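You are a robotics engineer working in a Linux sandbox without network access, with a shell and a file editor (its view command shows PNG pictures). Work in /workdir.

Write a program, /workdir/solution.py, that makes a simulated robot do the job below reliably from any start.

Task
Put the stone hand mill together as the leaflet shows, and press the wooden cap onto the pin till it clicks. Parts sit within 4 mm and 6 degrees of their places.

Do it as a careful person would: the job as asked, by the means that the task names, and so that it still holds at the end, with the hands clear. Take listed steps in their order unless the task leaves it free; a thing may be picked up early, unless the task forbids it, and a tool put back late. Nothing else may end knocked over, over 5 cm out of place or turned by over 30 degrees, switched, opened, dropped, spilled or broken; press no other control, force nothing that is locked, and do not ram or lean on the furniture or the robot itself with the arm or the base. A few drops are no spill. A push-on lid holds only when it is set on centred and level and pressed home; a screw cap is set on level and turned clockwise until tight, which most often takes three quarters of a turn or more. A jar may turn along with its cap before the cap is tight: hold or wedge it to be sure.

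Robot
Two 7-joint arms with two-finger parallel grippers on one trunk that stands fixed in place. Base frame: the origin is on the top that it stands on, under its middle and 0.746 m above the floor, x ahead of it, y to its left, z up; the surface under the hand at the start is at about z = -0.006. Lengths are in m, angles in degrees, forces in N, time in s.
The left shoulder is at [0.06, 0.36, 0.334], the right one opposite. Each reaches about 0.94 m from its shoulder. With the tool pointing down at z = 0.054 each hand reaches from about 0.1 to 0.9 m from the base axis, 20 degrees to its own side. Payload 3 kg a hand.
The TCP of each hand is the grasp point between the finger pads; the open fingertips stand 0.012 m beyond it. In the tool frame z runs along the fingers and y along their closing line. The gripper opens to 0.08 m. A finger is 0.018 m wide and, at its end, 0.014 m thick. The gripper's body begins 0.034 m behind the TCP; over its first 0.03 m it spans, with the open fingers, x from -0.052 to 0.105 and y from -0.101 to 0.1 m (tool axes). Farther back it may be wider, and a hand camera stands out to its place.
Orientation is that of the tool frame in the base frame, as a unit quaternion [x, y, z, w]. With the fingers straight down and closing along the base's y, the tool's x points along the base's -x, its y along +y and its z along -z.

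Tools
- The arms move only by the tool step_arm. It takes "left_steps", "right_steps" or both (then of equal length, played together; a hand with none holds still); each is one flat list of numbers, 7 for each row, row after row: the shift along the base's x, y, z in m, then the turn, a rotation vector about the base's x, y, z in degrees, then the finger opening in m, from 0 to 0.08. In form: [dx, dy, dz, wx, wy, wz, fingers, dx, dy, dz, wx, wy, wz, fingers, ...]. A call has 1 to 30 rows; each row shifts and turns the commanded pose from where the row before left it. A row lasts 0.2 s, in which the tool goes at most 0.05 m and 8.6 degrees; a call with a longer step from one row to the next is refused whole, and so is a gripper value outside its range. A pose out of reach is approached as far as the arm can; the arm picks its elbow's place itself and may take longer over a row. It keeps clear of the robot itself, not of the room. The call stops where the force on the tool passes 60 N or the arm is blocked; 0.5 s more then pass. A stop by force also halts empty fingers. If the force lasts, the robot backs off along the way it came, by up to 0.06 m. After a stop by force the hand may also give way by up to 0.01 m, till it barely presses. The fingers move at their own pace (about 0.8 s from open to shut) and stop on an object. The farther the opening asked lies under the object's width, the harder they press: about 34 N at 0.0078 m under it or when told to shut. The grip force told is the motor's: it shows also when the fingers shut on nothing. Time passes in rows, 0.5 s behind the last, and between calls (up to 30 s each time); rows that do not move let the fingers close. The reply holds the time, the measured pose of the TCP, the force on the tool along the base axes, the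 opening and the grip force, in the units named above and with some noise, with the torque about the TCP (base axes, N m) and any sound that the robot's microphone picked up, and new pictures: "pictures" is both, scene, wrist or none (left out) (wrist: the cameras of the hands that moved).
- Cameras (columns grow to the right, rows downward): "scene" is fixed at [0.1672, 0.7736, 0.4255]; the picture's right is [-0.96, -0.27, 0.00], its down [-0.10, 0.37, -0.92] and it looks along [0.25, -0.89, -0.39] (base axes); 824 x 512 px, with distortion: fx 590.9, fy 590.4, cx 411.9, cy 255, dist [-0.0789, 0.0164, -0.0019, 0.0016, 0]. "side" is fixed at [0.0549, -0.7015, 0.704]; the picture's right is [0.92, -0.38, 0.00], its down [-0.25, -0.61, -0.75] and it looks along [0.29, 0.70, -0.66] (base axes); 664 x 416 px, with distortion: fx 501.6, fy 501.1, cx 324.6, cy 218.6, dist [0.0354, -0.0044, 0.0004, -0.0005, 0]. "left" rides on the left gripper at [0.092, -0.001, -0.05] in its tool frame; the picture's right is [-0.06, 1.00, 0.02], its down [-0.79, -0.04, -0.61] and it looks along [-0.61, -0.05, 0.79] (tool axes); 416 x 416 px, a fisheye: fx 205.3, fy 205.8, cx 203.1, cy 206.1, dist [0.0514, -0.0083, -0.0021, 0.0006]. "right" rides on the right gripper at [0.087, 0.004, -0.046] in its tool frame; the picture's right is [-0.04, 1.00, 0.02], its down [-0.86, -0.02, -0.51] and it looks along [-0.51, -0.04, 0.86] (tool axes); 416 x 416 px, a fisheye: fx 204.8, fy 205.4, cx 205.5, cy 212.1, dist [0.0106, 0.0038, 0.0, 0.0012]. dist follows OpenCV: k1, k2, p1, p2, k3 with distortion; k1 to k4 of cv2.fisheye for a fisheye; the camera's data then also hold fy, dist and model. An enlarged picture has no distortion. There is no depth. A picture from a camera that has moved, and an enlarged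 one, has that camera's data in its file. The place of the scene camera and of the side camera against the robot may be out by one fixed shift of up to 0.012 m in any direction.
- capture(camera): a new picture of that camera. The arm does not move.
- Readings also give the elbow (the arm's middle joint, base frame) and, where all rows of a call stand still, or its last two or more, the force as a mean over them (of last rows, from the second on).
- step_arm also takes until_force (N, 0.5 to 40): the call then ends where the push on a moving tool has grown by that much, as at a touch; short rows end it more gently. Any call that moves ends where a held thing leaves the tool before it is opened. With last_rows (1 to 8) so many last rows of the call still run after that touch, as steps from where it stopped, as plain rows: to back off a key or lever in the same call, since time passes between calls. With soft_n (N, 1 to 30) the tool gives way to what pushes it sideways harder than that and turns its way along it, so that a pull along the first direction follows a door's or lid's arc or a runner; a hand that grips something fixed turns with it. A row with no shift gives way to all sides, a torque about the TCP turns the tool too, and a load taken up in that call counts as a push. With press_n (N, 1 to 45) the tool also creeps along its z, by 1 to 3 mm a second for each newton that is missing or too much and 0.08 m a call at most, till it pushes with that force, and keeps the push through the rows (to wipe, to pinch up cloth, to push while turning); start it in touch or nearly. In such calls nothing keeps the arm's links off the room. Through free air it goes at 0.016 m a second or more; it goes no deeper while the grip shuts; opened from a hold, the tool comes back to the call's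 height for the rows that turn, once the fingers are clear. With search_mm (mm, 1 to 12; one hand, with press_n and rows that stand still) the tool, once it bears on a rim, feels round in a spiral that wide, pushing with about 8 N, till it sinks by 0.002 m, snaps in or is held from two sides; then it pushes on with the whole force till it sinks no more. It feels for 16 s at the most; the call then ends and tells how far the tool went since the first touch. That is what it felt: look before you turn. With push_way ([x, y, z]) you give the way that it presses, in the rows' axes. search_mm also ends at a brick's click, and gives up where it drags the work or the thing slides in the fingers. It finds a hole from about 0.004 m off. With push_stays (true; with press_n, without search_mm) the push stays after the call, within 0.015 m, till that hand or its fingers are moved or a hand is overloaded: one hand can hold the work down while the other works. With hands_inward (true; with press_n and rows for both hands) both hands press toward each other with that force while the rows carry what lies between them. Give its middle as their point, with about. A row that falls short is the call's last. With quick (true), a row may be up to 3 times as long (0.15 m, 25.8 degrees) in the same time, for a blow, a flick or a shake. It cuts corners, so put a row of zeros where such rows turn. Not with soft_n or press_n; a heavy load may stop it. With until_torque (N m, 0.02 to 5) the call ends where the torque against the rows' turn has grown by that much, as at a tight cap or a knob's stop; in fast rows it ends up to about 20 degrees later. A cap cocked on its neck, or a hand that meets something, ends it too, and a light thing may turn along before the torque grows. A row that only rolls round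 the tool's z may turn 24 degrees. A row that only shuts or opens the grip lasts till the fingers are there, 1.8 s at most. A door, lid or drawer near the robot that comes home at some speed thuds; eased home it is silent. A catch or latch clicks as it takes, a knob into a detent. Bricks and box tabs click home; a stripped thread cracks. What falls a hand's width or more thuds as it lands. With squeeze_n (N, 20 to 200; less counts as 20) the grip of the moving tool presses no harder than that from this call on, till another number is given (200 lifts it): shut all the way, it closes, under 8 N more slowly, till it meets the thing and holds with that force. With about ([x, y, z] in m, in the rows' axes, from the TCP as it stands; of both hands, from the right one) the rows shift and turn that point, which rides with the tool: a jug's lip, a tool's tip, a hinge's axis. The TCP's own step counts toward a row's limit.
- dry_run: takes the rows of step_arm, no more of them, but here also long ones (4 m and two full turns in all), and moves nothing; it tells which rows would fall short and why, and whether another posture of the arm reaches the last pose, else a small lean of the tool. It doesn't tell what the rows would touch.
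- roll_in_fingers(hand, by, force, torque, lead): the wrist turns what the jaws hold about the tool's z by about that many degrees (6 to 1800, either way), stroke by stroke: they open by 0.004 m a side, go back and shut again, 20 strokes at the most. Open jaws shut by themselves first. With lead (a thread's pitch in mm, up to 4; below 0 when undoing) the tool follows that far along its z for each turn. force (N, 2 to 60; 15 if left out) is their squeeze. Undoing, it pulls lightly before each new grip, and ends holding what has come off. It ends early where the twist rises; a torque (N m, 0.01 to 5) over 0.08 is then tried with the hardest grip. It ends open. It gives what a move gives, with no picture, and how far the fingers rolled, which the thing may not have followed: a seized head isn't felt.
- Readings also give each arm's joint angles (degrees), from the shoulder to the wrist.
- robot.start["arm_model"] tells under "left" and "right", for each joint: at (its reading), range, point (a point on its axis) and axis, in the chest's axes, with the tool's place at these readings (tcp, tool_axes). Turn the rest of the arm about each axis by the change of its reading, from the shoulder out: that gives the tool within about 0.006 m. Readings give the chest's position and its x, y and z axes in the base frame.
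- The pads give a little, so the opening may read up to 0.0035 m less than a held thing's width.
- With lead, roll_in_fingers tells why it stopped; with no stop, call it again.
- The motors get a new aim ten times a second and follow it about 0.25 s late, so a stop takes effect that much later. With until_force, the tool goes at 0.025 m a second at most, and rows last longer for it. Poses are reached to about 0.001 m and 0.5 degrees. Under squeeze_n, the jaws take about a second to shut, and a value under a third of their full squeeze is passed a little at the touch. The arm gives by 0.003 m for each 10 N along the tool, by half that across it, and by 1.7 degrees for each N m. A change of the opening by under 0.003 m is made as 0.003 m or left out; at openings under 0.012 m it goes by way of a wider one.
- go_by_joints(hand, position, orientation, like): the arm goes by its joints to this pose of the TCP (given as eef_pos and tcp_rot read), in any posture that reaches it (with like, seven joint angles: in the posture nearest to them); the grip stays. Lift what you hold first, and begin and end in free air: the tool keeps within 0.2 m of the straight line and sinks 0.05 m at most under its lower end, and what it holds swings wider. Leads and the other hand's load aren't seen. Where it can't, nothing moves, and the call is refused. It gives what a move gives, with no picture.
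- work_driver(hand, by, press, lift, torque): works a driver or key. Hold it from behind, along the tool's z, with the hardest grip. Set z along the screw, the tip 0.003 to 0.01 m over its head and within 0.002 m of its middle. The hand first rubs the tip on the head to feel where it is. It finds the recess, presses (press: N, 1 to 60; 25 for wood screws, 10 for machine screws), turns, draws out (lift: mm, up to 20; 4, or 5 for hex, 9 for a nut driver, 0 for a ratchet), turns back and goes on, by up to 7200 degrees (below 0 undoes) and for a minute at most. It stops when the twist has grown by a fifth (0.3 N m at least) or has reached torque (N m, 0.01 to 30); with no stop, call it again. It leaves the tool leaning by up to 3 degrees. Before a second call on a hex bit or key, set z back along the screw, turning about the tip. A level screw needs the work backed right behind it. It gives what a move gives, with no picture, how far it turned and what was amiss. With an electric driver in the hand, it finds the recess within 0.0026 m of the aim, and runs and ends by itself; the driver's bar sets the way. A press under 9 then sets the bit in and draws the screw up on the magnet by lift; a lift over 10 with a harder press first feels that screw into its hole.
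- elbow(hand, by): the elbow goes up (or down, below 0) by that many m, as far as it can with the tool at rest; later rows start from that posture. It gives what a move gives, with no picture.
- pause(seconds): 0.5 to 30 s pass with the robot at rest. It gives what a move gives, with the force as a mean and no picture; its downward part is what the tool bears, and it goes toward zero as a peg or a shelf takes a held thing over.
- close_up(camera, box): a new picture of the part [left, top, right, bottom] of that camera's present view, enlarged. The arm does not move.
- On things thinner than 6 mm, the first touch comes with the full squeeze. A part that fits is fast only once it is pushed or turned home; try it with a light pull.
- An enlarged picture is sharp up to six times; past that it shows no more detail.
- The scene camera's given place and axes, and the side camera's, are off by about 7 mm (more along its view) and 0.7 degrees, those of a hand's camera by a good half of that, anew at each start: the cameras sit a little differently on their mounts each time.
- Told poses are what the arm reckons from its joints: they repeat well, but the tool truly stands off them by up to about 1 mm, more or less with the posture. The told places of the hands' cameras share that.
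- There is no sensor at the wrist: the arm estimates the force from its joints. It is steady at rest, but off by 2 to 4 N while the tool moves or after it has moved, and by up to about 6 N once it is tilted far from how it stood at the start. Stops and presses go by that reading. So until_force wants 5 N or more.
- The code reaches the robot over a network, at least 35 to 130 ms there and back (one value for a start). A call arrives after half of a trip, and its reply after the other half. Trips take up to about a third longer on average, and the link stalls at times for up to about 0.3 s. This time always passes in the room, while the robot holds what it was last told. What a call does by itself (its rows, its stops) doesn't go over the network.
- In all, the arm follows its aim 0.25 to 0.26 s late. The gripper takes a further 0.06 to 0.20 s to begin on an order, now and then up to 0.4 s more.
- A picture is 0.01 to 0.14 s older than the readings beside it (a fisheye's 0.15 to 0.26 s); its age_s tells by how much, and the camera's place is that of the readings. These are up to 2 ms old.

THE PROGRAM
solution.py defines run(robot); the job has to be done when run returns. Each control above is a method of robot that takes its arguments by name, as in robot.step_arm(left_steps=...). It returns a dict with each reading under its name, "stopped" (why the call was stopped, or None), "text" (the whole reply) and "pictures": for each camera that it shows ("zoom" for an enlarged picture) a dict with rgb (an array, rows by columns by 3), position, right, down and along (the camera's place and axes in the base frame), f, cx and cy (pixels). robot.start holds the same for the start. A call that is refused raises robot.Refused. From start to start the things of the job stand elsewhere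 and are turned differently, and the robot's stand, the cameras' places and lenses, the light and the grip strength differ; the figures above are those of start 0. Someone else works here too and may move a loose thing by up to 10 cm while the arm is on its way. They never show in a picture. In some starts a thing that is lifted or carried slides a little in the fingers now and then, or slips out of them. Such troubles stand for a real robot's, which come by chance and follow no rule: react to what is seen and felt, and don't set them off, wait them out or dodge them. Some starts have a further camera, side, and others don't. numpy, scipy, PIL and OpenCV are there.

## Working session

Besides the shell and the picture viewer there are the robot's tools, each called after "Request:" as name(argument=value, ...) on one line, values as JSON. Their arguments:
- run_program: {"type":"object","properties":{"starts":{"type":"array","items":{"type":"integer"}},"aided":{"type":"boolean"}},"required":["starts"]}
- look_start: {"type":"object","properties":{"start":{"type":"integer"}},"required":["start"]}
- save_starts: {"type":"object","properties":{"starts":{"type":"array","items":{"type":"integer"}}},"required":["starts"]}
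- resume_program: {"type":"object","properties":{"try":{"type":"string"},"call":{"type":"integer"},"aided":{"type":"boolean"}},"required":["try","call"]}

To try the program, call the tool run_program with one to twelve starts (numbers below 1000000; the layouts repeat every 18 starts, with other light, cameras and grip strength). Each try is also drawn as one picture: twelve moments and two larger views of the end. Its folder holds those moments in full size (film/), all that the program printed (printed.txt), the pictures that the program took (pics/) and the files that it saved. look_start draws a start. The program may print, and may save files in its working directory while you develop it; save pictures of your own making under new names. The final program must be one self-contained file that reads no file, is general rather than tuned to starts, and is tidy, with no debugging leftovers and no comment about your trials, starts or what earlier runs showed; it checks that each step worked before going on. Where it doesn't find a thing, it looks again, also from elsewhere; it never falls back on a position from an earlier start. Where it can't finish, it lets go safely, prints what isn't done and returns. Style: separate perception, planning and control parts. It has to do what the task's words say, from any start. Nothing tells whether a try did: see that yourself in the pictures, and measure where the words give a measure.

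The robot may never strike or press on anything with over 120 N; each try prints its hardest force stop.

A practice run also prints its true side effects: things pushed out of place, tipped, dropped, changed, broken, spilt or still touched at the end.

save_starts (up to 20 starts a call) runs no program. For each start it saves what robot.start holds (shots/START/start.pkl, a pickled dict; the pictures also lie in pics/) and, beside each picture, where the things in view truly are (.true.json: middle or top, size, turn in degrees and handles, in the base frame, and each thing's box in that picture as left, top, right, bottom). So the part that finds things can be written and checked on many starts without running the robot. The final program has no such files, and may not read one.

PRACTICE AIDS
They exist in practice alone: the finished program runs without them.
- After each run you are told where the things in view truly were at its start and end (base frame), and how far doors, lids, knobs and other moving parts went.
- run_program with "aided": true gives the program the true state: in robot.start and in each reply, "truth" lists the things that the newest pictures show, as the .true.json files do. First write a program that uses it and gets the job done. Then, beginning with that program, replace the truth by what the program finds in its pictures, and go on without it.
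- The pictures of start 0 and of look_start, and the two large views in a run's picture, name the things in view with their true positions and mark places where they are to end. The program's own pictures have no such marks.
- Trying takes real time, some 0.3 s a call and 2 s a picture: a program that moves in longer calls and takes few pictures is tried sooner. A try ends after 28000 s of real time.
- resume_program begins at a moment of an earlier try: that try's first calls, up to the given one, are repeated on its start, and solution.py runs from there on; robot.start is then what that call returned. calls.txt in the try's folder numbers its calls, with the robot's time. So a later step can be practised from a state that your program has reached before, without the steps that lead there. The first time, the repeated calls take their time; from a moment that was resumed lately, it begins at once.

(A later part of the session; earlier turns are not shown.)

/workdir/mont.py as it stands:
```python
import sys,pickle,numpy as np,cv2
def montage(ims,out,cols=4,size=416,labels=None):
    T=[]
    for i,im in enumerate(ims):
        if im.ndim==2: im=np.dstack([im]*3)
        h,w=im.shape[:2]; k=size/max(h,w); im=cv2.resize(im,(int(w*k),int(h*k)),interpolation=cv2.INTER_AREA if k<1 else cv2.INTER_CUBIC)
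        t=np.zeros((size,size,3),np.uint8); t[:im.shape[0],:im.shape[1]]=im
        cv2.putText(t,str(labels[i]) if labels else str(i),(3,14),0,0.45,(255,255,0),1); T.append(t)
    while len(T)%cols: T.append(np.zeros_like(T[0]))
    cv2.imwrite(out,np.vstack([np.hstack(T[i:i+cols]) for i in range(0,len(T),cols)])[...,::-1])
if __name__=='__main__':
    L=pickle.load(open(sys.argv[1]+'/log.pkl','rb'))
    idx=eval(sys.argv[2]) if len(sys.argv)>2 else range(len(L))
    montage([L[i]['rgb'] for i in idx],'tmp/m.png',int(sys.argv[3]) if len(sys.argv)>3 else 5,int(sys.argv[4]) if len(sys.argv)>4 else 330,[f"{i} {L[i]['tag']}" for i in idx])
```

Request:
run_program(starts=[156,157,158,159,160,161,162,163,164,165,166,167])

```text
start 156: the program ran to its end; ended at 823 s after 505 calls; force stops 0; side effects: none; picture: runs/057_start156/film.png
truly, at the start (base frame, m): stone mill base middle [0.32, 0.05, 0.023], turned -94.0 degrees; steel pivot pin middle [0.375, -0.118, 0.037], turned -109.0 degrees; upper millstone middle [0.337, 0.292, 0.02], turned -42.0 degrees; wooden bridge middle [0.476, -0.179, 0.004], turned 90.0 degrees; wooden mill handle middle [0.268, -0.311, 0.006], turned 15.0 degrees; wooden pin cap middle [0.436, -0.287, 0.006], turned 65.0 degrees; hand mill leaflet middle [0.584, 0.145, 0.128], turned -79.0 degrees; beech socket board middle [0.336, -0.166, 0.007], turned -84.0 degrees; square beech board middle [0.305, 0.302, 0.0], turned -103.0 degrees
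truly, at the end (base frame, m): stone mill base middle [0.32, 0.049, 0.023], turned -94.0 degrees; steel pivot pin middle [0.32, 0.05, 0.06], turned -76.0 degrees; upper millstone middle [0.319, 0.05, 0.06], turned -120.0 degrees; wooden bridge middle [0.319, 0.05, 0.074], turned 59.0 degrees; wooden mill handle middle [0.362, 0.026, 0.098], turned -176.0 degrees; wooden pin cap middle [0.32, 0.05, 0.094], turned 101.0 degrees
The mill is assembled.

start 157: the program ran to its end; ended at 721 s after 470 calls; force stops 0; side effects: none; picture: runs/057_start157/film.png
truly, at the start (base frame, m): stone mill base middle [0.264, 0.031, 0.02], turned -107.0 degrees; steel pivot pin middle [0.308, -0.198, 0.033], turned 146.0 degrees; upper millstone middle [0.344, 0.256, 0.016], turned -105.0 degrees; wooden bridge middle [0.374, -0.173, 0.001], turned 69.0 degrees; wooden mill handle middle [0.352, -0.286, 0.036], turned -1.0 degrees; wooden pin cap middle [0.131, -0.239, 0.003], turned 106.0 degrees; hand mill leaflet middle [0.573, 0.026, 0.125], turned -96.0 degrees; beech socket board middle [0.257, -0.232, 0.004], turned -101.0 degrees; square beech board middle [0.313, 0.255, -0.003], turned -95.0 degrees
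truly, at the end (base frame, m): stone mill base middle [0.266, 0.031, 0.02], turned -106.0 degrees; steel pivot pin middle [0.265, 0.031, 0.056], turned 145.0 degrees; upper millstone middle [0.265, 0.031, 0.057], turned -98.0 degrees; wooden bridge middle [0.265, 0.031, 0.07], turned 81.0 degrees; wooden mill handle middle [0.312, 0.024, 0.094], turned -10.0 degrees; wooden pin cap middle [0.265, 0.031, 0.09], turned 24.0 degrees
Trouble: the bridge slipped out of the fingers.
The mill is assembled.

start 158: the program ran to its end; ended at 835 s after 519 calls; force stops 0; side effects: none; picture: runs/057_start158/film.png
truly, at the start (base frame, m): stone mill base middle [0.284, 0.018, 0.02], turned -97.0 degrees; steel pivot pin middle [0.301, -0.178, 0.034], turned -122.0 degrees; upper millstone middle [0.253, 0.27, 0.016], turned -62.0 degrees; wooden bridge middle [0.165, -0.208, 0.006], turned 33.0 degrees; wooden mill handle middle [0.42, -0.173, 0.037], turned -137.0 degrees; wooden pin cap middle [0.34, -0.21, 0.013], turned -100.0 degrees; hand mill leaflet middle [0.564, 0.022, 0.125], turned -89.0 degrees; square beech board middle [0.284, 0.235, -0.003], turned -75.0 degrees; beech socket board middle [0.288, -0.221, 0.004], turned -85.0 degrees
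truly, at the end (base frame, m): stone mill base middle [0.286, 0.017, 0.02], turned -97.0 degrees; steel pivot pin middle [0.286, 0.017, 0.057], turned -104.0 degrees; upper millstone middle [0.285, 0.018, 0.058], turned -134.0 degrees; wooden bridge middle [0.286, 0.017, 0.071], turned 46.0 degrees; wooden mill handle middle [0.321, -0.016, 0.096], turned -103.0 degrees; wooden pin cap middle [0.286, 0.016, 0.093], turned -132.0 degrees
Trouble: the cap seems to have moved.
The mill is assembled.

start 159: the program ran to its end; ended at 886 s after 585 calls; force stops 0; side effects: none; picture: runs/057_start159/film.png
truly, at the start (base frame, m): stone mill base middle [0.318, 0.037, 0.019], turned -92.0 degrees; steel pivot pin middle [0.336, -0.158, 0.032], turned -104.0 degrees; upper millstone middle [0.305, 0.274, 0.016], turned 29.0 degrees; wooden bridge middle [0.22, -0.158, 0.01], turned -71.0 degrees; wooden mill handle middle [0.247, -0.316, 0.035], turned -165.0 degrees; wooden pin cap middle [0.295, -0.125, 0.012], turned -145.0 degrees; hand mill leaflet middle [0.585, -0.014, 0.125], turned -84.0 degrees; square beech board middle [0.329, 0.248, -0.003], turned -82.0 degrees
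truly, at the end (base frame, m): stone mill base middle [0.317, 0.037, 0.019], turned -92.0 degrees; steel pivot pin middle [0.317, 0.036, 0.055], turned -115.0 degrees; upper millstone middle [0.318, 0.037, 0.055], turned 69.0 degrees; wooden bridge middle [0.317, 0.036, 0.068], turned -111.0 degrees; wooden mill handle middle [0.275, 0.053, 0.091], turned 99.0 degrees; wooden pin cap middle [0.317, 0.036, 0.087], turned -154.0 degrees
Trouble: the pin slipped out of the fingers.
Trouble: the stone slipped out of the fingers.
The mill is assembled.

start 160: the program ran to its end; ended at 665 s after 431 calls; force stops 0; side effects: none; picture: runs/057_start160/film.png
truly, at the start (base frame, m): stone mill base middle [0.324, 0.065, 0.023], turned -85.0 degrees; steel pivot pin middle [0.368, -0.123, 0.037], turned 159.0 degrees; upper millstone middle [0.315, 0.29, 0.019], turned 138.0 degrees; wooden bridge middle [0.235, -0.188, 0.011], turned 127.0 degrees; wooden mill handle middle [0.333, -0.296, 0.05], turned -118.0 degrees; wooden pin cap middle [0.409, -0.083, 0.005], turned -179.0 degrees; hand mill leaflet middle [0.586, 0.076, 0.127], turned -87.0 degrees; beech socket board middle [0.362, -0.209, 0.006], turned -48.0 degrees; square beech board middle [0.302, 0.268, -0.001], turned -80.0 degrees
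truly, at the end (base frame, m): stone mill base middle [0.324, 0.065, 0.023], turned -85.0 degrees; steel pivot pin middle [0.324, 0.065, 0.061], turned -153.0 degrees; upper millstone middle [0.323, 0.065, 0.061], turned 60.0 degrees; wooden bridge middle [0.323, 0.065, 0.075], turned 59.0 degrees; wooden mill handle middle [0.28, 0.09, 0.1], turned -104.0 degrees; wooden pin cap middle [0.324, 0.065, 0.096], turned 155.0 degrees
The mill is assembled.

start 161: the program ran to its end; ended at 1274 s after 863 calls; force stops 0; side effects: none; picture: runs/057_start161/film.png
truly, at the start (base frame, m): stone mill base middle [0.28, -0.225, 0.024], turned -115.0 degrees; steel pivot pin middle [0.309, -0.447, 0.037], turned -67.0 degrees; upper millstone middle [0.265, -0.006, 0.02], turned -155.0 degrees; wooden bridge middle [0.131, -0.567, 0.004], turned 137.0 degrees; wooden mill handle middle [0.374, -0.412, 0.041], turned -32.0 degrees; wooden pin cap middle [0.271, -0.552, 0.016], turned -45.0 degrees; beech socket board middle [0.268, -0.496, 0.007], turned -86.0 degrees; hand mill leaflet middle [0.558, -0.29, 0.127], turned -90.0 degrees; square beech board middle [0.285, -0.004, 0.0], turned -97.0 degrees
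truly, at the end (base frame, m): stone mill base middle [0.28, -0.225, 0.024], turned -115.0 degrees; steel pivot pin middle [0.28, -0.225, 0.061], turned -22.0 degrees; upper millstone middle [0.268, -0.225, 0.066], turned 90.0 degrees; wooden bridge middle [0.131, -0.567, 0.004], turned 137.0 degrees; wooden mill handle middle [0.34, -0.659, 0.041], turned -91.0 degrees; wooden pin cap middle [0.271, -0.552, 0.016], turned -45.0 degrees
Trouble: the stone slipped out of the fingers.
Trouble: the fingers did not get down beside the stone.
Trouble: there is no way to take hold of the stone.
Trouble: there is no way to take hold of the stone.
Trouble: there is no way to take hold of the stone.
Trouble: there is no way to take hold of the stone.
Trouble: there is no way to take hold of the stone.
Trouble: there is no way to take hold of the stone.
Trouble: there is no way to take hold of the stone.
Trouble: there is no way to take hold of the stone.
Trouble: there is no way to take hold of the stone.
Trouble: there is no way to take hold of the stone.
Trouble: there is no way to take hold of the stone.
Trouble: there is no way to take hold of the stone.
Trouble: there is no way to take hold of the stone.
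Trouble: there is no way to take hold of the stone.
Not done: the stone is not home.
Not done: the bridge is not home.
Not done: the cap is not home.
Not done: the handle is not home.

start 162: the program ran to its end; ended at 926 s after 593 calls; force stops 0; side effects: none; picture: runs/057_start162/film.png
truly, at the start (base frame, m): stone mill base middle [0.261, -0.005, 0.023], turned -85.0 degrees; steel pivot pin middle [0.331, -0.197, 0.036], turned 139.0 degrees; upper millstone middle [0.307, 0.229, 0.019], turned 143.0 degrees; wooden bridge middle [0.407, -0.369, 0.003], turned -65.0 degrees; wooden mill handle middle [0.267, -0.362, 0.039], turned 145.0 degrees; wooden pin cap middle [0.423, -0.252, 0.005], turned -35.0 degrees; hand mill leaflet middle [0.569, -0.028, 0.127], turned -86.0 degrees; beech socket board middle [0.289, -0.243, 0.006], turned -87.0 degrees; square beech board middle [0.271, 0.211, -0.001], turned -92.0 degrees
truly, at the end (base frame, m): stone mill base middle [0.263, -0.006, 0.023], turned -85.0 degrees; steel pivot pin middle [0.262, -0.005, 0.06], turned 160.0 degrees; upper millstone middle [0.263, -0.006, 0.06], turned 59.0 degrees; wooden bridge middle [0.263, -0.005, 0.074], turned 59.0 degrees; wooden mill handle middle [0.221, 0.02, 0.098], turned -9.0 degrees; wooden pin cap middle [0.262, -0.005, 0.095], turned 6.0 degrees
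Trouble: the stone did not sit well in the fingers.
Trouble: the handle slipped out of the fingers.
The mill is assembled.

start 163: the program ran to its end; ended at 734 s after 449 calls; force stops 0; side effects: none; picture: runs/057_start163/film.png
truly, at the start (base frame, m): stone mill base middle [0.354, 0.097, 0.028], turned -105.0 degrees; steel pivot pin middle [0.352, -0.1, 0.042], turned -15.0 degrees; upper millstone middle [0.339, 0.367, 0.025], turned -6.0 degrees; wooden bridge middle [0.424, -0.207, 0.014], turned -143.0 degrees; wooden mill handle middle [0.25, -0.26, 0.045], turned -156.0 degrees; wooden pin cap middle [0.191, -0.253, 0.01], turned -56.0 degrees; hand mill leaflet middle [0.584, 0.128, 0.132], turned -91.0 degrees; square beech board middle [0.328, 0.329, 0.005], turned -87.0 degrees; beech socket board middle [0.306, -0.143, 0.011], turned -92.0 degrees
truly, at the end (base frame, m): stone mill base middle [0.35, 0.095, 0.028], turned -105.0 degrees; steel pivot pin middle [0.351, 0.095, 0.066], turned 13.0 degrees; upper millstone middle [0.349, 0.095, 0.066], turned 47.0 degrees; wooden bridge middle [0.35, 0.095, 0.08], turned -133.0 degrees; wooden mill handle middle [0.313, 0.129, 0.105], turned -116.0 degrees; wooden pin cap middle [0.351, 0.095, 0.1], turned 81.0 degrees
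The mill is assembled.

start 164: the program ran to its end; ended at 661 s after 428 calls; force stops 0; side effects: none; picture: runs/057_start164/film.png
truly, at the start (base frame, m): stone mill base middle [0.313, 0.055, 0.024], turned -93.0 degrees; steel pivot pin middle [0.342, -0.153, 0.038], turned 14.0 degrees; upper millstone middle [0.347, 0.384, 0.018], turned 26.0 degrees; wooden bridge middle [0.218, -0.122, 0.013], turned -3.0 degrees; wooden mill handle middle [0.295, -0.314, 0.042], turned 152.0 degrees; wooden pin cap middle [0.18, -0.175, 0.004], turned -154.0 degrees; hand mill leaflet middle [0.558, 0.044, 0.125], turned -97.0 degrees; beech socket board middle [0.304, -0.178, 0.005], turned -85.0 degrees; square beech board middle [0.334, 0.328, -0.003], turned -87.0 degrees
truly, at the end (base frame, m): stone mill base middle [0.313, 0.055, 0.024], turned -93.0 degrees; steel pivot pin middle [0.313, 0.055, 0.064], turned 53.0 degrees; upper millstone middle [0.314, 0.055, 0.064], turned 64.0 degrees; wooden bridge middle [0.313, 0.055, 0.08], turned -116.0 degrees; wooden mill handle middle [0.265, 0.077, 0.106], turned 156.0 degrees; wooden pin cap middle [0.313, 0.055, 0.102], turned -33.0 degrees
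The mill is assembled.

start 165: the program ran to its end; ended at 762 s after 485 calls; force stops 0; side effects: none; picture: runs/057_start165/film.png
truly, at the start (base frame, m): stone mill base middle [0.247, 0.014, 0.026], turned -81.0 degrees; steel pivot pin middle [0.346, -0.182, 0.039], turned 23.0 degrees; upper millstone middle [0.316, 0.283, 0.022], turned -88.0 degrees; wooden bridge middle [0.239, -0.354, 0.013], turned 130.0 degrees; wooden mill handle middle [0.394, -0.202, 0.042], turned -150.0 degrees; wooden pin cap middle [0.399, -0.316, 0.008], turned -78.0 degrees; hand mill leaflet middle [0.544, 0.009, 0.131], turned -90.0 degrees; square beech board middle [0.3, 0.255, 0.003], turned -96.0 degrees; beech socket board middle [0.292, -0.252, 0.009], turned -89.0 degrees
truly, at the end (base frame, m): stone mill base middle [0.247, 0.013, 0.026], turned -81.0 degrees; steel pivot pin middle [0.247, 0.014, 0.062], turned -7.0 degrees; upper millstone middle [0.246, 0.013, 0.062], turned -119.0 degrees; wooden bridge middle [0.247, 0.014, 0.075], turned 61.0 degrees; wooden mill handle middle [0.288, -0.01, 0.099], turned -119.0 degrees; wooden pin cap middle [0.247, 0.013, 0.095], turned -5.0 degrees
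The mill is assembled.

start 166: the program ran to its end; ended at 818 s after 540 calls; force stops 0; side effects: none; picture: runs/057_start166/film.png
truly, at the start (base frame, m): stone mill base middle [0.278, 0.12, 0.02], turned -84.0 degrees; steel pivot pin middle [0.279, -0.118, 0.034], turned -134.0 degrees; upper millstone middle [0.262, 0.374, 0.016], turned 72.0 degrees; wooden bridge middle [0.144, -0.076, 0.006], turned 141.0 degrees; wooden mill handle middle [0.224, -0.274, 0.037], turned -64.0 degrees; wooden pin cap middle [0.324, -0.164, 0.012], turned 93.0 degrees; hand mill leaflet middle [0.515, 0.085, 0.124], turned -92.0 degrees; beech socket board middle [0.245, -0.151, 0.003], turned -108.0 degrees; square beech board middle [0.308, 0.359, -0.004], turned -64.0 degrees
truly, at the end (base frame, m): stone mill base middle [0.279, 0.12, 0.02], turned -84.0 degrees; steel pivot pin middle [0.279, 0.12, 0.058], turned -104.0 degrees; upper millstone middle [0.279, 0.12, 0.058], turned 64.0 degrees; wooden bridge middle [0.28, 0.12, 0.072], turned -116.0 degrees; wooden mill handle middle [0.235, 0.142, 0.097], turned -89.0 degrees; wooden pin cap middle [0.279, 0.12, 0.093], turned 93.0 degrees
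Trouble: the pin did not sit well in the fingers.
Trouble: the pin slipped out of the fingers.
The mill is assembled.

start 167: the program ran to its end; ended at 881 s after 561 calls; force stops 0; side effects: none; picture: runs/057_start167/film.png
truly, at the start (base frame, m): stone mill base middle [0.276, 0.0, 0.028], turned -98.0 degrees; steel pivot pin middle [0.331, -0.194, 0.043], turned 146.0 degrees; upper millstone middle [0.248, 0.266, 0.024], turned 150.0 degrees; wooden bridge middle [0.411, -0.349, 0.008], turned -91.0 degrees; wooden mill handle middle [0.42, -0.226, 0.046], turned 100.0 degrees; wooden pin cap middle [0.345, -0.364, 0.009], turned -66.0 degrees; hand mill leaflet middle [0.53, 0.037, 0.13], turned -83.0 degrees; square beech board middle [0.264, 0.281, 0.002], turned -69.0 degrees; beech socket board middle [0.287, -0.246, 0.01], turned -85.0 degrees
truly, at the end (base frame, m): stone mill base middle [0.277, 0.0, 0.028], turned -98.0 degrees; steel pivot pin middle [0.277, -0.001, 0.068], turned 131.0 degrees; upper millstone middle [0.276, 0.0, 0.068], turned 75.0 degrees; wooden bridge middle [0.277, -0.001, 0.083], turned -105.0 degrees; wooden mill handle middle [0.225, 0.014, 0.11], turned 158.0 degrees; wooden pin cap middle [0.277, -0.001, 0.106], turned -45.0 degrees
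The mill is assembled.
```

View /workdir/runs/057_start161/film.png

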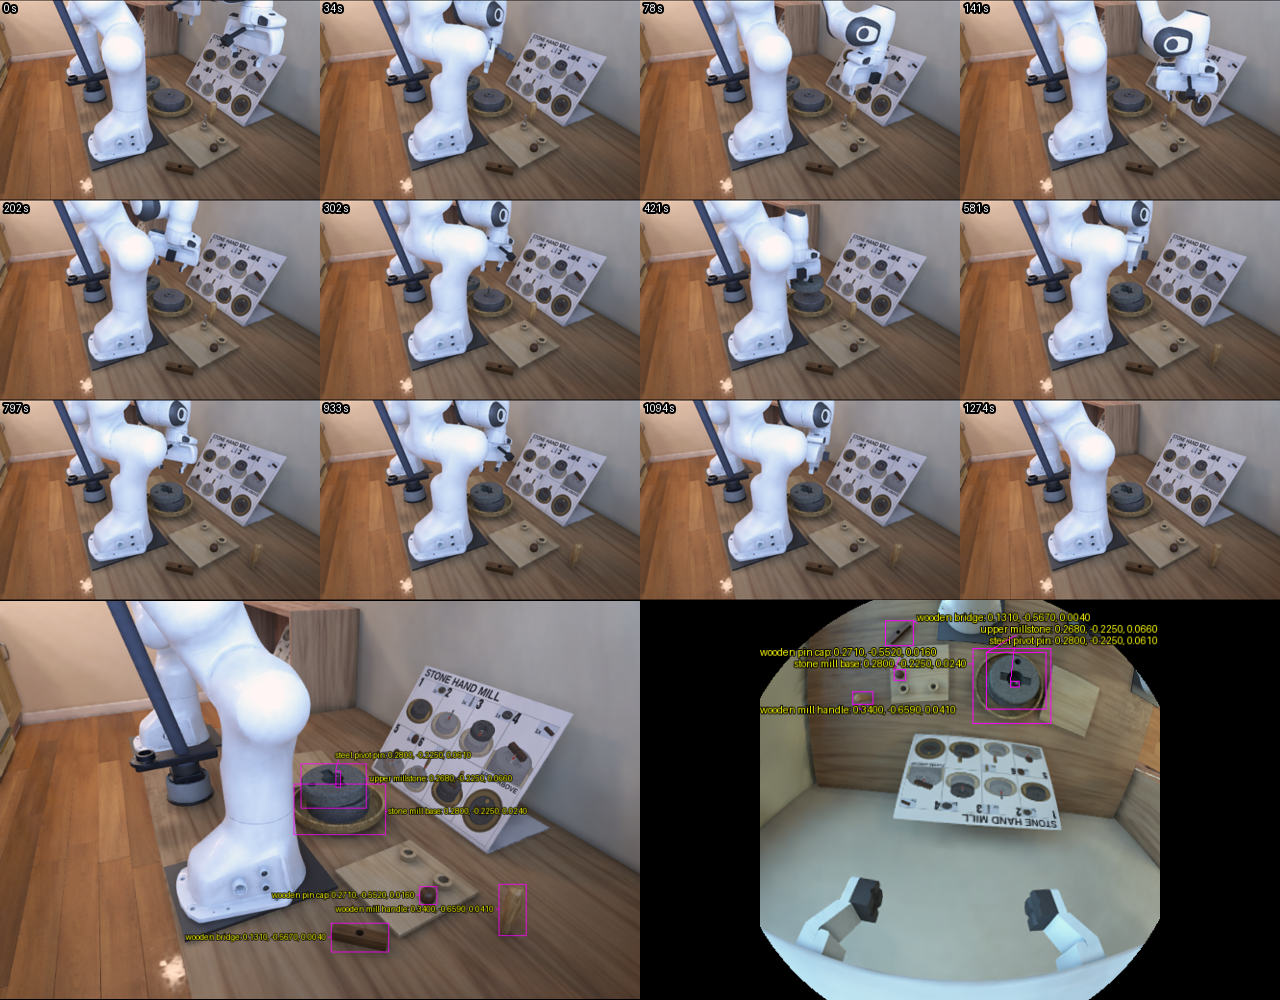

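```bash
cd /workdir && ls runs/057_start161 && ls runs/057_start161/pics | grep png | tr '\n' ' ' && sed -n 1,330p runs/057_start161/calls.txt | cut -c1-110 | awk 'NR>150' | head -150
```

```text
calls.txt
film
film.png
pics
printed.txt
solution.py
000_left.png 000_right.png 000_scene.png 000_side.png 001_right.png 002_left.png 010_right.png 015_right.png 019_zoom.png 024_zoom.png 027_zoom.png 031_zoom.png 034_zoom.png 038_zoom.png 043_right.png 048_right.png 053_right.png 056_right.png 061_right.png 065_right.png 070_zoom.png 073_zoom.png 077_zoom.png 083_zoom.png 088_zoom.png 093_zoom.png 097_zoom.png 101_zoom.png 105_zoom.png 110_zoom.png 113_zoom.png 118_zoom.png 125_zoom.png 130_zoom.png 134_zoom.png 140_zoom.png 144_zoom.png 147_zoom.png 152_left.png 155_left.png 159_left.png 163_left.png 166_left.png 170_left.png 175_zoom.png 178_zoom.png 181_zoom.png 190_zoom.png 195_zoom.png 200_zoom.png 205_zoom.png 208_zoom.png 219_zoom.png 221_zoom.png 224_zoom.png 226_zoom.png 229_zoom.png 231_zoom.png 239_zoom.png 243_zoom.png 253_zoom.png 256_zoom.png 259_zoom.png 267_zoom.png 269_zoom.png 273_zoom.png 275_zoom.png 278_zoom.png 281_zoom.png 288_zoom.png 293_zoom.png 299_zoom.png 307_zoom.png 309_zoom.png 322_zoom.png 324_zoom.png 328_zoom.png 330_zoom.png 333_zoom.png 335_zoom.png 342_zoom.png 351_zoom.png 354_zoom.png 357_zoom.png 361_zoom.png 363_zoom.png 366_zoom.png 368_zoom.png 371_zoom.png 373_zoom.png 380_zoom.png 384_zoom.png 389_zoom.png 394_zoom.png 406_zoom.png 409_zoom.png 412_zoom.png 417_zoom.png 421_zoom.png 425_zoom.png 430_zoom.png 433_zoom.png 436_zoom.png 441_zoom.png 443_zoom.png 447_zoom.png 449_zoom.png 452_zoom.png 454_zoom.png 457_zoom.png 460_zoom.png 463_zoom.png 469_zoom.png 472_zoom.png 476_zoom.png 481_zoom.png 483_zoom.png 486_zoom.png 488_zoom.png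 491_zoom.png 493_zoom.png 497_zoom.png 500_zoom.png 503_zoom.png 508_zoom.png 511_zoom.png 514_zoom.png 519_zoom.png 522_zoom.png 525_zoom.png 527_zoom.png 530_zoom.png 532_zoom.png 536_zoom.png 539_zoom.png 542_zoom.png 548_zoom.png 552_zoom.png 555_zoom.png 560_zoom.png 562_zoom.png 566_zoom.png 568_zoom.png 571_zoom.png 573_zoom.png 576_zoom.png 580_zoom.png 583_zoom.png 588_zoom.png 591_zoom.png 595_zoom.png 600_zoom.png 602_zoom.png 605_zoom.png 607_zoom.png 610_zoom.png 613_zoom.png 616_zoom.png 619_zoom.png 622_zoom.png 627_zoom.png 630_zoom.png 633_zoom.png 638_zoom.png 640_zoom.png 644_zoom.png 646_zoom.png 649_zoom.png 651_zoom.png 655_zoom.png 658_zoom.png 661_zoom.png 666_zoom.png 669_zoom.png 672_zoom.png 678_zoom.png 680_zoom.png 683_zoom.png 685_zoom.png 688_zoom.png 690_zoom.png 693_zoom.png 696_zoom.png 699_zoom.png 703_zoom.png 706_zoom.png 709_zoom.png 715_zoom.png 717_zoom.png 721_zoom.png 723_zoom.png 726_zoom.png 728_zoom.png 731_zoom.png 734_zoom.png 737_zoom.png 741_zoom.png 744_zoom.png 747_zoom.png 753_zoom.png 755_zoom.png 758_zoom.png 760_zoom.png 763_zoom.png 765_zoom.png 768_zoom.png 771_zoom.png 774_zoom.png 779_zoom.png 783_zoom.png 787_zoom.png 793_zoom.png 795_zoom.png 798_zoom.png 800_zoom.png 803_zoom.png 805_zoom.png 808_zoom.png 812_zoom.png 815_zoom.png 820_zoom.png 823_zoom.png 826_zoom.png 831_zoom.png 833_zoom.png 837_zoom.png 839_zoom.png 842_zoom.png 844_zoom.png 847_zoom.png 850_zoom.png 853_zoom.png 857_zoom.png 860_zoom.png 863_zoom.png 867_zoom.png 869_zoom.png 872_zoom.png 874_zoom.png 877_zoom.png 879_zoom.png 883_zoom.png 887_zoom.png 890_zoom.png 895_zoom.png 898_zoom.png 901_zoom.png 905_zoom.png 907_zoom.png 910_zoom.png 912_zoom.png 915_zoom.png 917_zoom.png 151 242.3 s pause
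152 242.3 s close_up
153 245.0 s go_by_joints
154 246.1 s pause
155 246.1 s close_up
156 255.4 s step_arm
157 257.2 s go_by_joints
158 258.8 s go_by_joints
159 260.4 s go_by_joints
160 262.0 s go_by_joints
161 263.6 s step_arm
162 264.6 s pause
163 264.7 s close_up
164 265.7 s step_arm
165 271.3 s step_arm
166 272.4 s pause
167 272.5 s close_up
168 273.9 s step_arm
169 275.5 s step_arm
170 276.6 s step_arm
171 277.7 s pause
172 277.8 s close_up
173 279.9 s step_arm
174 281.9 s go_by_joints
175 283.4 s step_arm
176 284.5 s pause
177 284.6 s close_up
178 286.1 s pause
179 286.2 s close_up
180 287.6 s step_arm
181 291.5 s step_arm
182 292.7 s step_arm
183 294.1 s step_arm
184 295.5 s step_arm
185 297.0 s step_arm
186 298.7 s step_arm
187 301.1 s go_by_joints
188 302.2 s pause
189 302.3 s close_up
190 303.4 s pause
191 303.5 s close_up
192 306.0 s go_by_joints
193 307.1 s pause
194 307.1 s close_up
195 308.2 s pause
196 308.3 s close_up
197 310.9 s go_by_joints
198 312.0 s pause
199 312.1 s close_up
200 313.1 s pause
201 313.2 s close_up
202 318.2 s step_arm
203 320.0 s go_by_joints
204 321.7 s go_by_joints
205 324.1 s go_by_joints
206 325.9 s step_arm
207 326.9 s pause
208 327.0 s close_up
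209 328.1 s step_arm
210 333.5 s step_arm
211 334.5 s pause
212 334.6 s close_up
213 336.2 s step_arm
214 337.8 s step_arm
215 338.8 s step_arm
216 340.1 s step_arm
217 341.9 s step_arm
218 343.6 s step_arm
219 344.8 s go_by_joints
220 345.9 s pause
221 346.0 s close_up
222 348.6 s go_by_joints
223 349.7 s pause
224 349.8 s close_up
225 352.4 s go_by_joints
226 353.4 s pause
227 353.5 s close_up
228 359.8 s go_by_joints
229 361.8 s go_by_joints
230 363.5 s go_by_joints
231 365.1 s go_by_joints
232 366.2 s pause
233 367.3 s pause
234 367.3 s close_up
235 368.4 s pause
236 368.5 s close_up
237 371.0 s go_by_joints
238 372.1 s pause
239 373.2 s pause
240 373.2 s close_up
241 374.3 s pause
242 374.4 s close_up
243 377.0 s go_by_joints
244 378.1 s pause
245 378.2 s close_up
246 379.2 s pause
247 379.3 s close_up
248 384.3 s step_arm
249 386.0 s go_by_joints
250 387.7 s go_by_joints
251 390.1 s go_by_joints
252 391.9 s step_arm
253 393.0 s pause
254 393.0 s close_up
255 394.1 s step_arm
256 399.5 s step_arm
257 400.6 s pause
258 400.6 s close_up
259 402.3 s step_arm
260 403.9 s step_arm
261 405.2 s step_arm
262 406.4 s step_arm
263 407.5 s pause
264 407.6 s close_up
265 409.8 s step_arm
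266 411.7 s go_by_joints
267 414.4 s step_arm
268 415.6 s step_arm
269 416.6 s pause
270 417.7 s pause
271 417.8 s close_up
272 419.3 s pause
273 419.4 s close_up
274 420.9 s step_arm
275 427.3 s step_arm
276 428.6 s step_arm
277 430.0 s step_arm
278 431.4 s step_arm
279 433.0 s step_arm
280 435.2 s go_by_joints
281 436.7 s go_by_joints
282 438.4 s go_by_joints
283 440.0 s go_by_joints
284 441.1 s pause
285 441.1 s close_up
286 442.2 s pause
287 442.3 s close_up
288 444.8 s go_by_joints
289 445.9 s pause
290 446.0 s close_up
291 447.1 s pause
292 447.1 s close_up
293 449.7 s go_by_joints
294 450.8 s pause
295 450.9 s close_up
296 452.0 s pause
297 452.1 s close_up
298 459.5 s step_arm
299 461.4 s go_by_joints
300 463.0 s go_by_joints
```

```bash
cd /workdir && cat exp/pics.py | head -30; python3 exp/pics.py 057_start161 250 400 8 200
```

```text
# python3 exp/pics.py RUN first last [cols size] -> tmp/m.png
import sys,glob,os,cv2; sys.path.insert(0,'/workdir')
from mont import montage
F=sorted((int(os.path.basename(f).split('_')[0]),f) for f in glob.glob(f'/workdir/runs/{sys.argv[1]}/pics/*.png'))
F=[(n,f) for n,f in F if int(sys.argv[2])<=n<=int(sys.argv[3])]
montage([cv2.imread(f)[...,::-1].copy() for n,f in F],'/workdir/tmp/m.png',int(sys.argv[4]),int(sys.argv[5]),[str(n) for n,f in F])
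```

```bash
cd /workdir && wc -l src/*.py && cat src/e_*.py
```

```text
   431 src/a_geometry.py
   331 src/b_perception.py
   110 src/c_finding.py
   732 src/d_planning.py
   362 src/e_control.py
   311 src/f_task.py
  2277 total
# ======================================================================================
# Control
# ======================================================================================

ROW_TIME = 0.2
MOST_ROWS = 30
HOVER = 0.035
FREE_SPEED, CARRY_SPEED, NEAR_SPEED, TOUCH_SPEED = 0.2, 0.12, 0.04, 0.008

# What each arm looks for at first on its half of the table; what is missed is sought on both halves.
FIRST_SOUGHT = {"left": ["stone"], "right": ["handle", "bridge", "pin", "cap"]}


class Trouble(Exception):
    """Something did not go as planned."""


def paced(path, speed):
    """Poses along the path, one for each row, that start and end gently."""
    turn_speed = min(38, 320 * speed)
    legs = [max(length(origin(b) - origin(a)) / speed, length(turn_between(a, b)) / turn_speed, 1e-6)
            for a, b in zip(path, path[1:])]
    times = np.cumsum([0, *legs])
    ramp = int(np.ceil(speed / NEAR_SPEED))
    count = int(np.ceil(times[-1] / ROW_TIME)) + ramp - 1
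    steps = np.minimum(np.minimum(np.arange(count), np.arange(count)[::-1]) + 1, ramp)
    poses = []
    for place in np.interp(np.cumsum(steps) / steps.sum() * times[-1], times, np.arange(len(path))):
        i = min(int(place), len(path) - 2)
        poses.append(blend(path[i], path[i + 1], place - i))
    return poses


class Arm:
    """One arm with its gripper and camera.

    pose is measured, command is the pose that it hunts round; load is the held part, in the tool frame."""

    def __init__(self, robot, side):
        self.robot, self.side = robot, side
        self.heard_click = False
        self.read(robot.start)
        self.command, self.opening = self.pose, WIDE_OPEN
        self.load, self.load_gap = None, 0.0
        self.camera = HandCamera(robot.capture(camera=side)["pictures"][side], self.pose)
        model = robot.start["arm_model"][side]
        self.limb = Limb(np.add(robot.start["chest position"], model["point"][0]), model, self.camera)

    def read(self, reply):
        self.pose = shift(reply[f"{self.side}_eef_pos"])
        self.pose[:3, :3] = Rotation.from_quat(reply[f"{self.side}_tcp_rot"]).as_matrix()
        self.gap = reply[f"{self.side}_finger_gap"]
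        self.posture = np.array(reply[f"{self.side}_joint angles"])
        self.reply = reply

    def give_up(self, pose, why):
        """Note that the pose is not to be tried again, and raise the trouble."""
        self.limb.barred.append(pose)
        raise Trouble(why)

    def steps(self, poses):
        return {f"{self.side}_steps": [float(value) for a, b in zip([self.command, *poses], poses)
                                       for value in (*(origin(b) - origin(a)), *turn_between(a, b), self.opening)]}

    def order(self, control, goal, **arguments):
        """Give the robot an order that is to bring the hand to the goal, and take in its reply."""
        self.read(control(**arguments))
        self.heard_click |= bool(re.search(r"heard:.*(snap|click)", self.reply["text"]))
        on_course = goal is not None and not self.reply["stopped"] and self.is_at(goal, 2 * MM)
        self.command = blend(goal, self.pose, 0.35) if on_course else self.pose
        if self.load and self.gap < self.load_gap / 2:
            kind, self.load = self.load.kind, None
            raise Trouble(f"the {kind} slipped out of the fingers")

    def play(self, poses, **options):
        self.order(self.robot.step_arm, None if "press_n" in options else poses[-1], **self.steps(poses), **options)

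    def swing(self, postures):
        """Go through the postures by the joints, or by rows where that is refused. Tells whether the way was free."""
        for posture in joint_line(postures, 45):
            pose = self.limb.tool(posture)
            try:
                self.order(self.robot.go_by_joints, pose, hand=self.side, position=origin(pose).tolist(),
                           orientation=Rotation.from_matrix(pose[:3, :3]).as_quat().tolist(), like=posture.tolist())
            except self.robot.Refused:
                self.follow([self.limb.tool(step) for step in joint_line([self.posture, posture], 5)], CARRY_SPEED)
            if self.reply["stopped"] or not self.is_at(pose, 0.01):
                return False
        return True

    def follow(self, path, speed, **options):
        """Go along the path. Tells whether the arm came to its end without being stopped."""
        poses = paced([self.command, *path], speed)
        for first in range(0, len(poses), MOST_ROWS):
            self.play(poses[first:first + MOST_ROWS], **options)
            if self.reply["stopped"]:
                return False
        return True

    def is_at(self, pose, tolerance):
        return (length(origin(pose) - origin(self.pose)) < tolerance
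                and length(turn_between(self.pose, pose)) < tolerance / MM)

    def approach(self, pose, speed):
        return self.is_at(pose, 2 * MM) or self.follow([pose], speed)

    def glide(self, pose):
        """Make a short move through free air."""
        if not self.follow([pose], NEAR_SPEED):
            raise Trouble(f"the {self.side} arm was stopped")

    def creep(self, path, force=8):
        """Go slowly along the path, till something is touched. Tells whether the way was free."""
        return self.follow(path, TOUCH_SPEED, until_force=force)

    def rise(self, height, speed=NEAR_SPEED):
        """Go straight up. After a push the arm first has to unbend, and so it may take two goes."""
        goal = shift(height * Z) @ self.command
        if self.follow([goal], speed) and not self.is_at(goal, 2 * MM):
            self.follow([goal], speed)

    def stay(self, rows, **options):
        self.play([self.command] * rows, **options)

    def set_fingers(self, opening):
        if opening != self.opening:
            self.opening = min(opening, WIDE_OPEN)
            self.stay(2)

    def carried(self):
        """Points on the fingers and their load, in the tool frame."""
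        fingers = finger_points(round(max(self.gap, self.opening), 3))
        return np.concatenate([fingers, self.load.surface()]) if self.load else fingers

    def come_to_rest(self):
        """Wait till the hand stands still: a picture is older than the pose that is told with it."""
        for _ in range(5):
            before = self.pose
            self.read(self.robot.pause(seconds=0.5))
            if self.is_at(before, 0.25 * MM):
                return

    def look(self, points=None, margin=0.01):
        """The camera's whole picture, or an enlarged one of the points."""
        self.come_to_rest()
        if points is None:
            picture = self.robot.capture(camera=self.side)["pictures"][self.side]
        else:
            box = self.camera.frame(self.pose, points, margin)
            picture = self.robot.close_up(camera=self.side, box=box)["pictures"]["zoom"]
        return View(picture, self.camera, self.gap)


class Crew:
    """The two arms: one works while the other waits high above the table."""

    def __init__(self, robot):
        self.arms = {side: Arm(robot, side) for side in ("right", "left")}
        self.limbs = {side: arm.limb for side, arm in self.arms.items()}
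        self.scene = Scene([limb.shoulder for limb in self.limbs.values()],
                           np.mean([arm.pose[1, 3] for arm in self.arms.values()]))
        self.working = None

    def heard_click(self):
        return any(arm.heard_click for arm in self.arms.values())

    def raise_hands(self):
        for arm in self.arms.values():
            points = apply(arm.pose, np.concatenate([arm.limb.body(arm.posture), arm.carried()]))
            arm.approach(shift(max(self.scene.free_height - points[:, 2].min(), 0) * Z) @ arm.pose, CARRY_SPEED)

    def move(self, arm, goal, sink=0.0):
        """Take the arm to a pose in free air, from which it is to sink further. Tells whether there was a way."""
        speed, points = CARRY_SPEED if arm.load else FREE_SPEED, np.concatenate([arm.limb.hand, arm.carried()])
        sideways = length((apply(goal, points) - apply(arm.pose, points))[:, :2]).max()
        if sideways < 0.045 and goal[2, 3] > arm.pose[2, 3] - 0.01:
            free = arm.follow([goal], speed)
        else:
            low = arm.load is not None and length(origin(goal) - origin(arm.pose)) < 1.3 * SHORT_HOP
            postures = crossing(self.scene, arm.limb, arm.posture, goal, arm.carried(), sink, low)
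            if postures is None:
                return False
            arm.limb.barred.append(goal)
            free = (arm.approach(arm.limb.tool(postures[0]), speed) and arm.swing([arm.posture, *postures[1:]])
                    and arm.approach(goal, speed))
            arm.limb.barred.pop()
        if not free or not arm.is_at(goal, 5 * MM):
            arm.give_up(goal, f"the {arm.side} arm was stopped on its way")
        return True

    def park(self, arm):
        """Take the arm up and out of the other's way."""
        spot = arm.limb.shoulder + 0.25 * Z
        spot[1] = np.clip(spot[1], self.scene.midline - 0.39, self.scene.midline + 0.39)
        for ahead in (0.38, 0.34, 0.42):
            pose = shift(spot + ahead * X) @ FINGERS_DOWN
            if arm.is_at(pose, 5 * MM) or self.move(arm, pose):
                return

    def call(self, arm):
        if self.working is not arm:
            self.park(next(other for other in self.arms.values() if other is not arm))
            self.working = arm

    def travel(self, arm, goal, sink=0.0):
        self.call(arm)
        return self.move(arm, goal, sink)

    def nearest_first(self, point):
        """The arms in the order in which they suit a place, with a liking for the one at work."""
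        return sorted(self.arms.values(),
                      key=lambda arm: max(length((point - arm.limb.shoulder)[:2]), 0.58) - 0.02 * (arm is self.working))


class Scout:
    """Carries the cameras about and keeps the scene up to date."""

    def __init__(self, crew):
        self.crew, self.scene = crew, crew.scene
        self.surveys = itertools.count()

    def aim(self, arm, target, distance, twist, pitch, rise=0.25):
        arm.set_fingers(WIDE_OPEN)
        poses = viewpoints(self.scene, arm.limb, target, distance, twist, pitch, rise)
        return any(self.crew.travel(arm, pose) for pose in itertools.islice(poses, 4))

    def calibrate(self, arm, height_known):
        """Calibrate the arm's camera on the base. Returns the views and the height of the base's face."""
        face, mirror = self.scene.things["base"].on_axis(BED_HEIGHT), np.sign(arm.limb.shoulder[1])
        wishes = [(0.25, 0, 0), (0.16, 70, 0), (0.17, 0, 28), (0.19, 0, -20), (0.16, -60, 0), (0.17, -120, 10)]
        views = [arm.look(face[None], 0.085) for distance, twist, pitch in wishes
                 if self.aim(arm, face, distance, mirror * twist, pitch)]
        height = calibrate(arm.camera, views, face, 0.047, height_known) if len(views) >= 4 else None
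        if height is None:
            raise Trouble(f"the {arm.side} camera's views of the base do not agree")
        return views, height

    def find_base(self, arm):
        """Find the base and the leaflet from above, and take the mill's size and the table's height."""
        scene, views = self.scene, []
        for offsets in ((0.12, -0.12), (-0.3, 0, 0.3)):
            views += [arm.look() for offset in offsets
                      if self.aim(arm, np.array([0.3, scene.midline + offset, scene.table]), 0.42, 0, 15)]
            found = overview(views, scene.spots())
            if found:
                break
        else:
            raise Trouble("the base and the leaflet are not to be seen")
        scene.add(*found)
        scene.midline = scene.things["base"].middle[1]
        close, height = self.calibrate(arm, False)
        scene.table = height - BED_HEIGHT * MM
        scene.add(*overview(views, scene.spots()))
        base = measure_base(np.array([*scene.things["base"].middle[:2], height]), close)
        if base.score < RECOGNISED:
            raise Trouble("the base could not be measured")
        scene.add(base)
        scene.table, scene.scale = base.pose[2, 3], base.scale

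    def survey(self, arm):
        """Pictures of the arm's half of the table. Later surveys are taken from other places and range more widely."""
        base, mirror = origin(self.scene.things["base"].pose), np.sign(arm.limb.shoulder[1])
        repeats = next(self.surveys) // 2
        nudge = 0.025 * np.sin(repeats * np.array([2.1, 4.2, 0]))
        offsets = [(-0.05, 0.05), (0.06, 0.05), (0.06, 0.2), (-0.05, 0.2), (-0.05, 0.35), (0.06, 0.35)]
        if repeats:
            offsets = [(-0.15, 0.15), *offsets, (0.15, 0.45), (0, 0.52), (-0.12, 0.5)]
        return [arm.look() for x, y in offsets
                if self.aim(arm, np.array([base[0] + x, self.scene.midline + mirror * y, base[2]]) + nudge,
                            0.28, 0, 20)]

    def close_views(self, subjects, margin):
        """For each subject, given as points: its enlarged pictures from two sides or more."""
        target, sides = (subjects[0].min(0) + subjects[0].max(0)) / 2, []
        for arm, twists in itertools.product(self.crew.nearest_first(target), [(75, 0, -75), (125, 38, -38, -125)]):
            way = -1 if (arm.posture * arm.limb.signs)[6] > 0 else 1
            sides += [[arm.look(points, margin) for points in subjects] for twist in twists
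                      if self.aim(arm, target, 0.17, way * twist, 0, 0.08)]
            if len(sides) >= 2:
                return list(zip(*sides))
        return [() for _ in subjects]

    def inspect(self, guess):
        """What a close look shows where a thing is thought to be."""
        return identify(guess, self.close_views([guess.surface()], 0.014)[0], self.scene.others(guess.kind))

    def search(self, kind, views):
        """Look closely at the likeliest places that a survey shows. Tells whether the thing was found."""
        scene, found = self.scene, []
        spots = scene.spots() if kind == "base" else scene.resting_spots()
        for guess in candidates(kind, [scene.scale], spots, views, scene.others(kind), 4):
            found = best_first([*found, self.inspect(guess)])
            if found[0].score > CERTAIN:
                break
        if not found or found[0].score < RECOGNISED:
            return False
        scene.add(found[0])
        return True

    def look_over(self, arm, kinds):
        """Survey the arm's half of the table for its board and these things. Tells whether all were found."""
        scene, views = self.scene, self.survey(arm)
        outward = (scene.spots()[:, 1] - scene.midline) * np.sign(arm.limb.shoulder[1])
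        half = scene.spots()[(0 < outward) & (outward < WORK_HALF_WIDTH - BOARD_SIZE[1] / 2 * MM)]
        scene.add(*find_board(views, half, scene.scale, scene.others("board", "rack")))
        return all([self.search(kind, views) for kind in kinds])

    def take_stock(self):
        """Calibrate both cameras and find the things on the table."""
        first, second = sorted(self.crew.arms.values(), key=lambda arm: abs(arm.limb.shoulder[1] - self.scene.midline))
        self.find_base(first)
        self.look_over(first, FIRST_SOUGHT[first.side])
        self.calibrate(second, True)
        self.look_over(second, FIRST_SOUGHT[second.side])
        for arm in (second, first):
            missing = [kind for kind in SEATS if kind not in self.scene.things]
            if missing:
                self.look_over(arm, missing)

    def locate(self, kind):
        """Find a thing afresh: where it was last seen, or else anywhere on the table."""
        scene = self.scene
        last = scene.things.get(kind)
        if last:
            seen = self.inspect(last)
            if seen.score > (RECOGNISED if length(seen.middle - last.middle) < 8 * MM else CERTAIN):
                scene.add(seen)
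                return
        if kind != "base":
            scene.things.pop(kind, None)
        near = last.middle if last else origin(self.crew.working.pose)
        for arm in sorted(self.crew.arms.values(), key=lambda arm: (scene.midline - near[1]) * arm.limb.shoulder[1]):
            if self.look_over(arm, [kind]):
                return
        raise Trouble(f"the {kind} is not to be found")

    def review(self):
        """Measure the base and the parts on it afresh; a part that is no longer there is sought."""
        def stayed(thing, seen, least):
            return seen.score > (least if length(seen.middle - thing.middle) < 2 * MM else RECOGNISED)

        scene = self.scene
        base, bed = scene.things["base"], Thing("stone", scene.seat("stone"), scene.scale)
        hidden = ["pin"] if scene.is_seated("pin") and scene.is_seated("stone") else []
        mounted = [thing for thing in scene.others(*hidden) if thing.kind in SEATS and scene.is_over_bed(thing)]
        small = [thing for thing in mounted if thing.kind in ("pin", "cap")]
        mill = np.concatenate([thing.surface() for thing in [bed, *mounted]])
        views, *details = self.close_views([mill, *(thing.surface() for thing in small)], 0.025)
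        seen = refine(base, views, scene.others("base"))
        if not stayed(base, seen, FAINT):
            self.locate("base")
            moved = shift(scene.things["base"].middle - base.middle)
            scene.add(*(scene.things[kind].moved(moved) for kind in hidden), *(thing.moved(moved) for thing in mounted))
            raise Trouble("the base has moved")
        scene.add(seen)
        scene.add(*(scene.things[kind].at(scene.seat(kind)) for kind in hidden))
        for thing in sorted(mounted, key=lambda thing: -thing.middle[2]):
            seen = refine(thing, dict(zip(small, details)).get(thing, views), scene.others(thing.kind))
            if stayed(thing, seen, STILL_THERE):
                scene.add(seen)
            else:
                self.locate(thing.kind)
```

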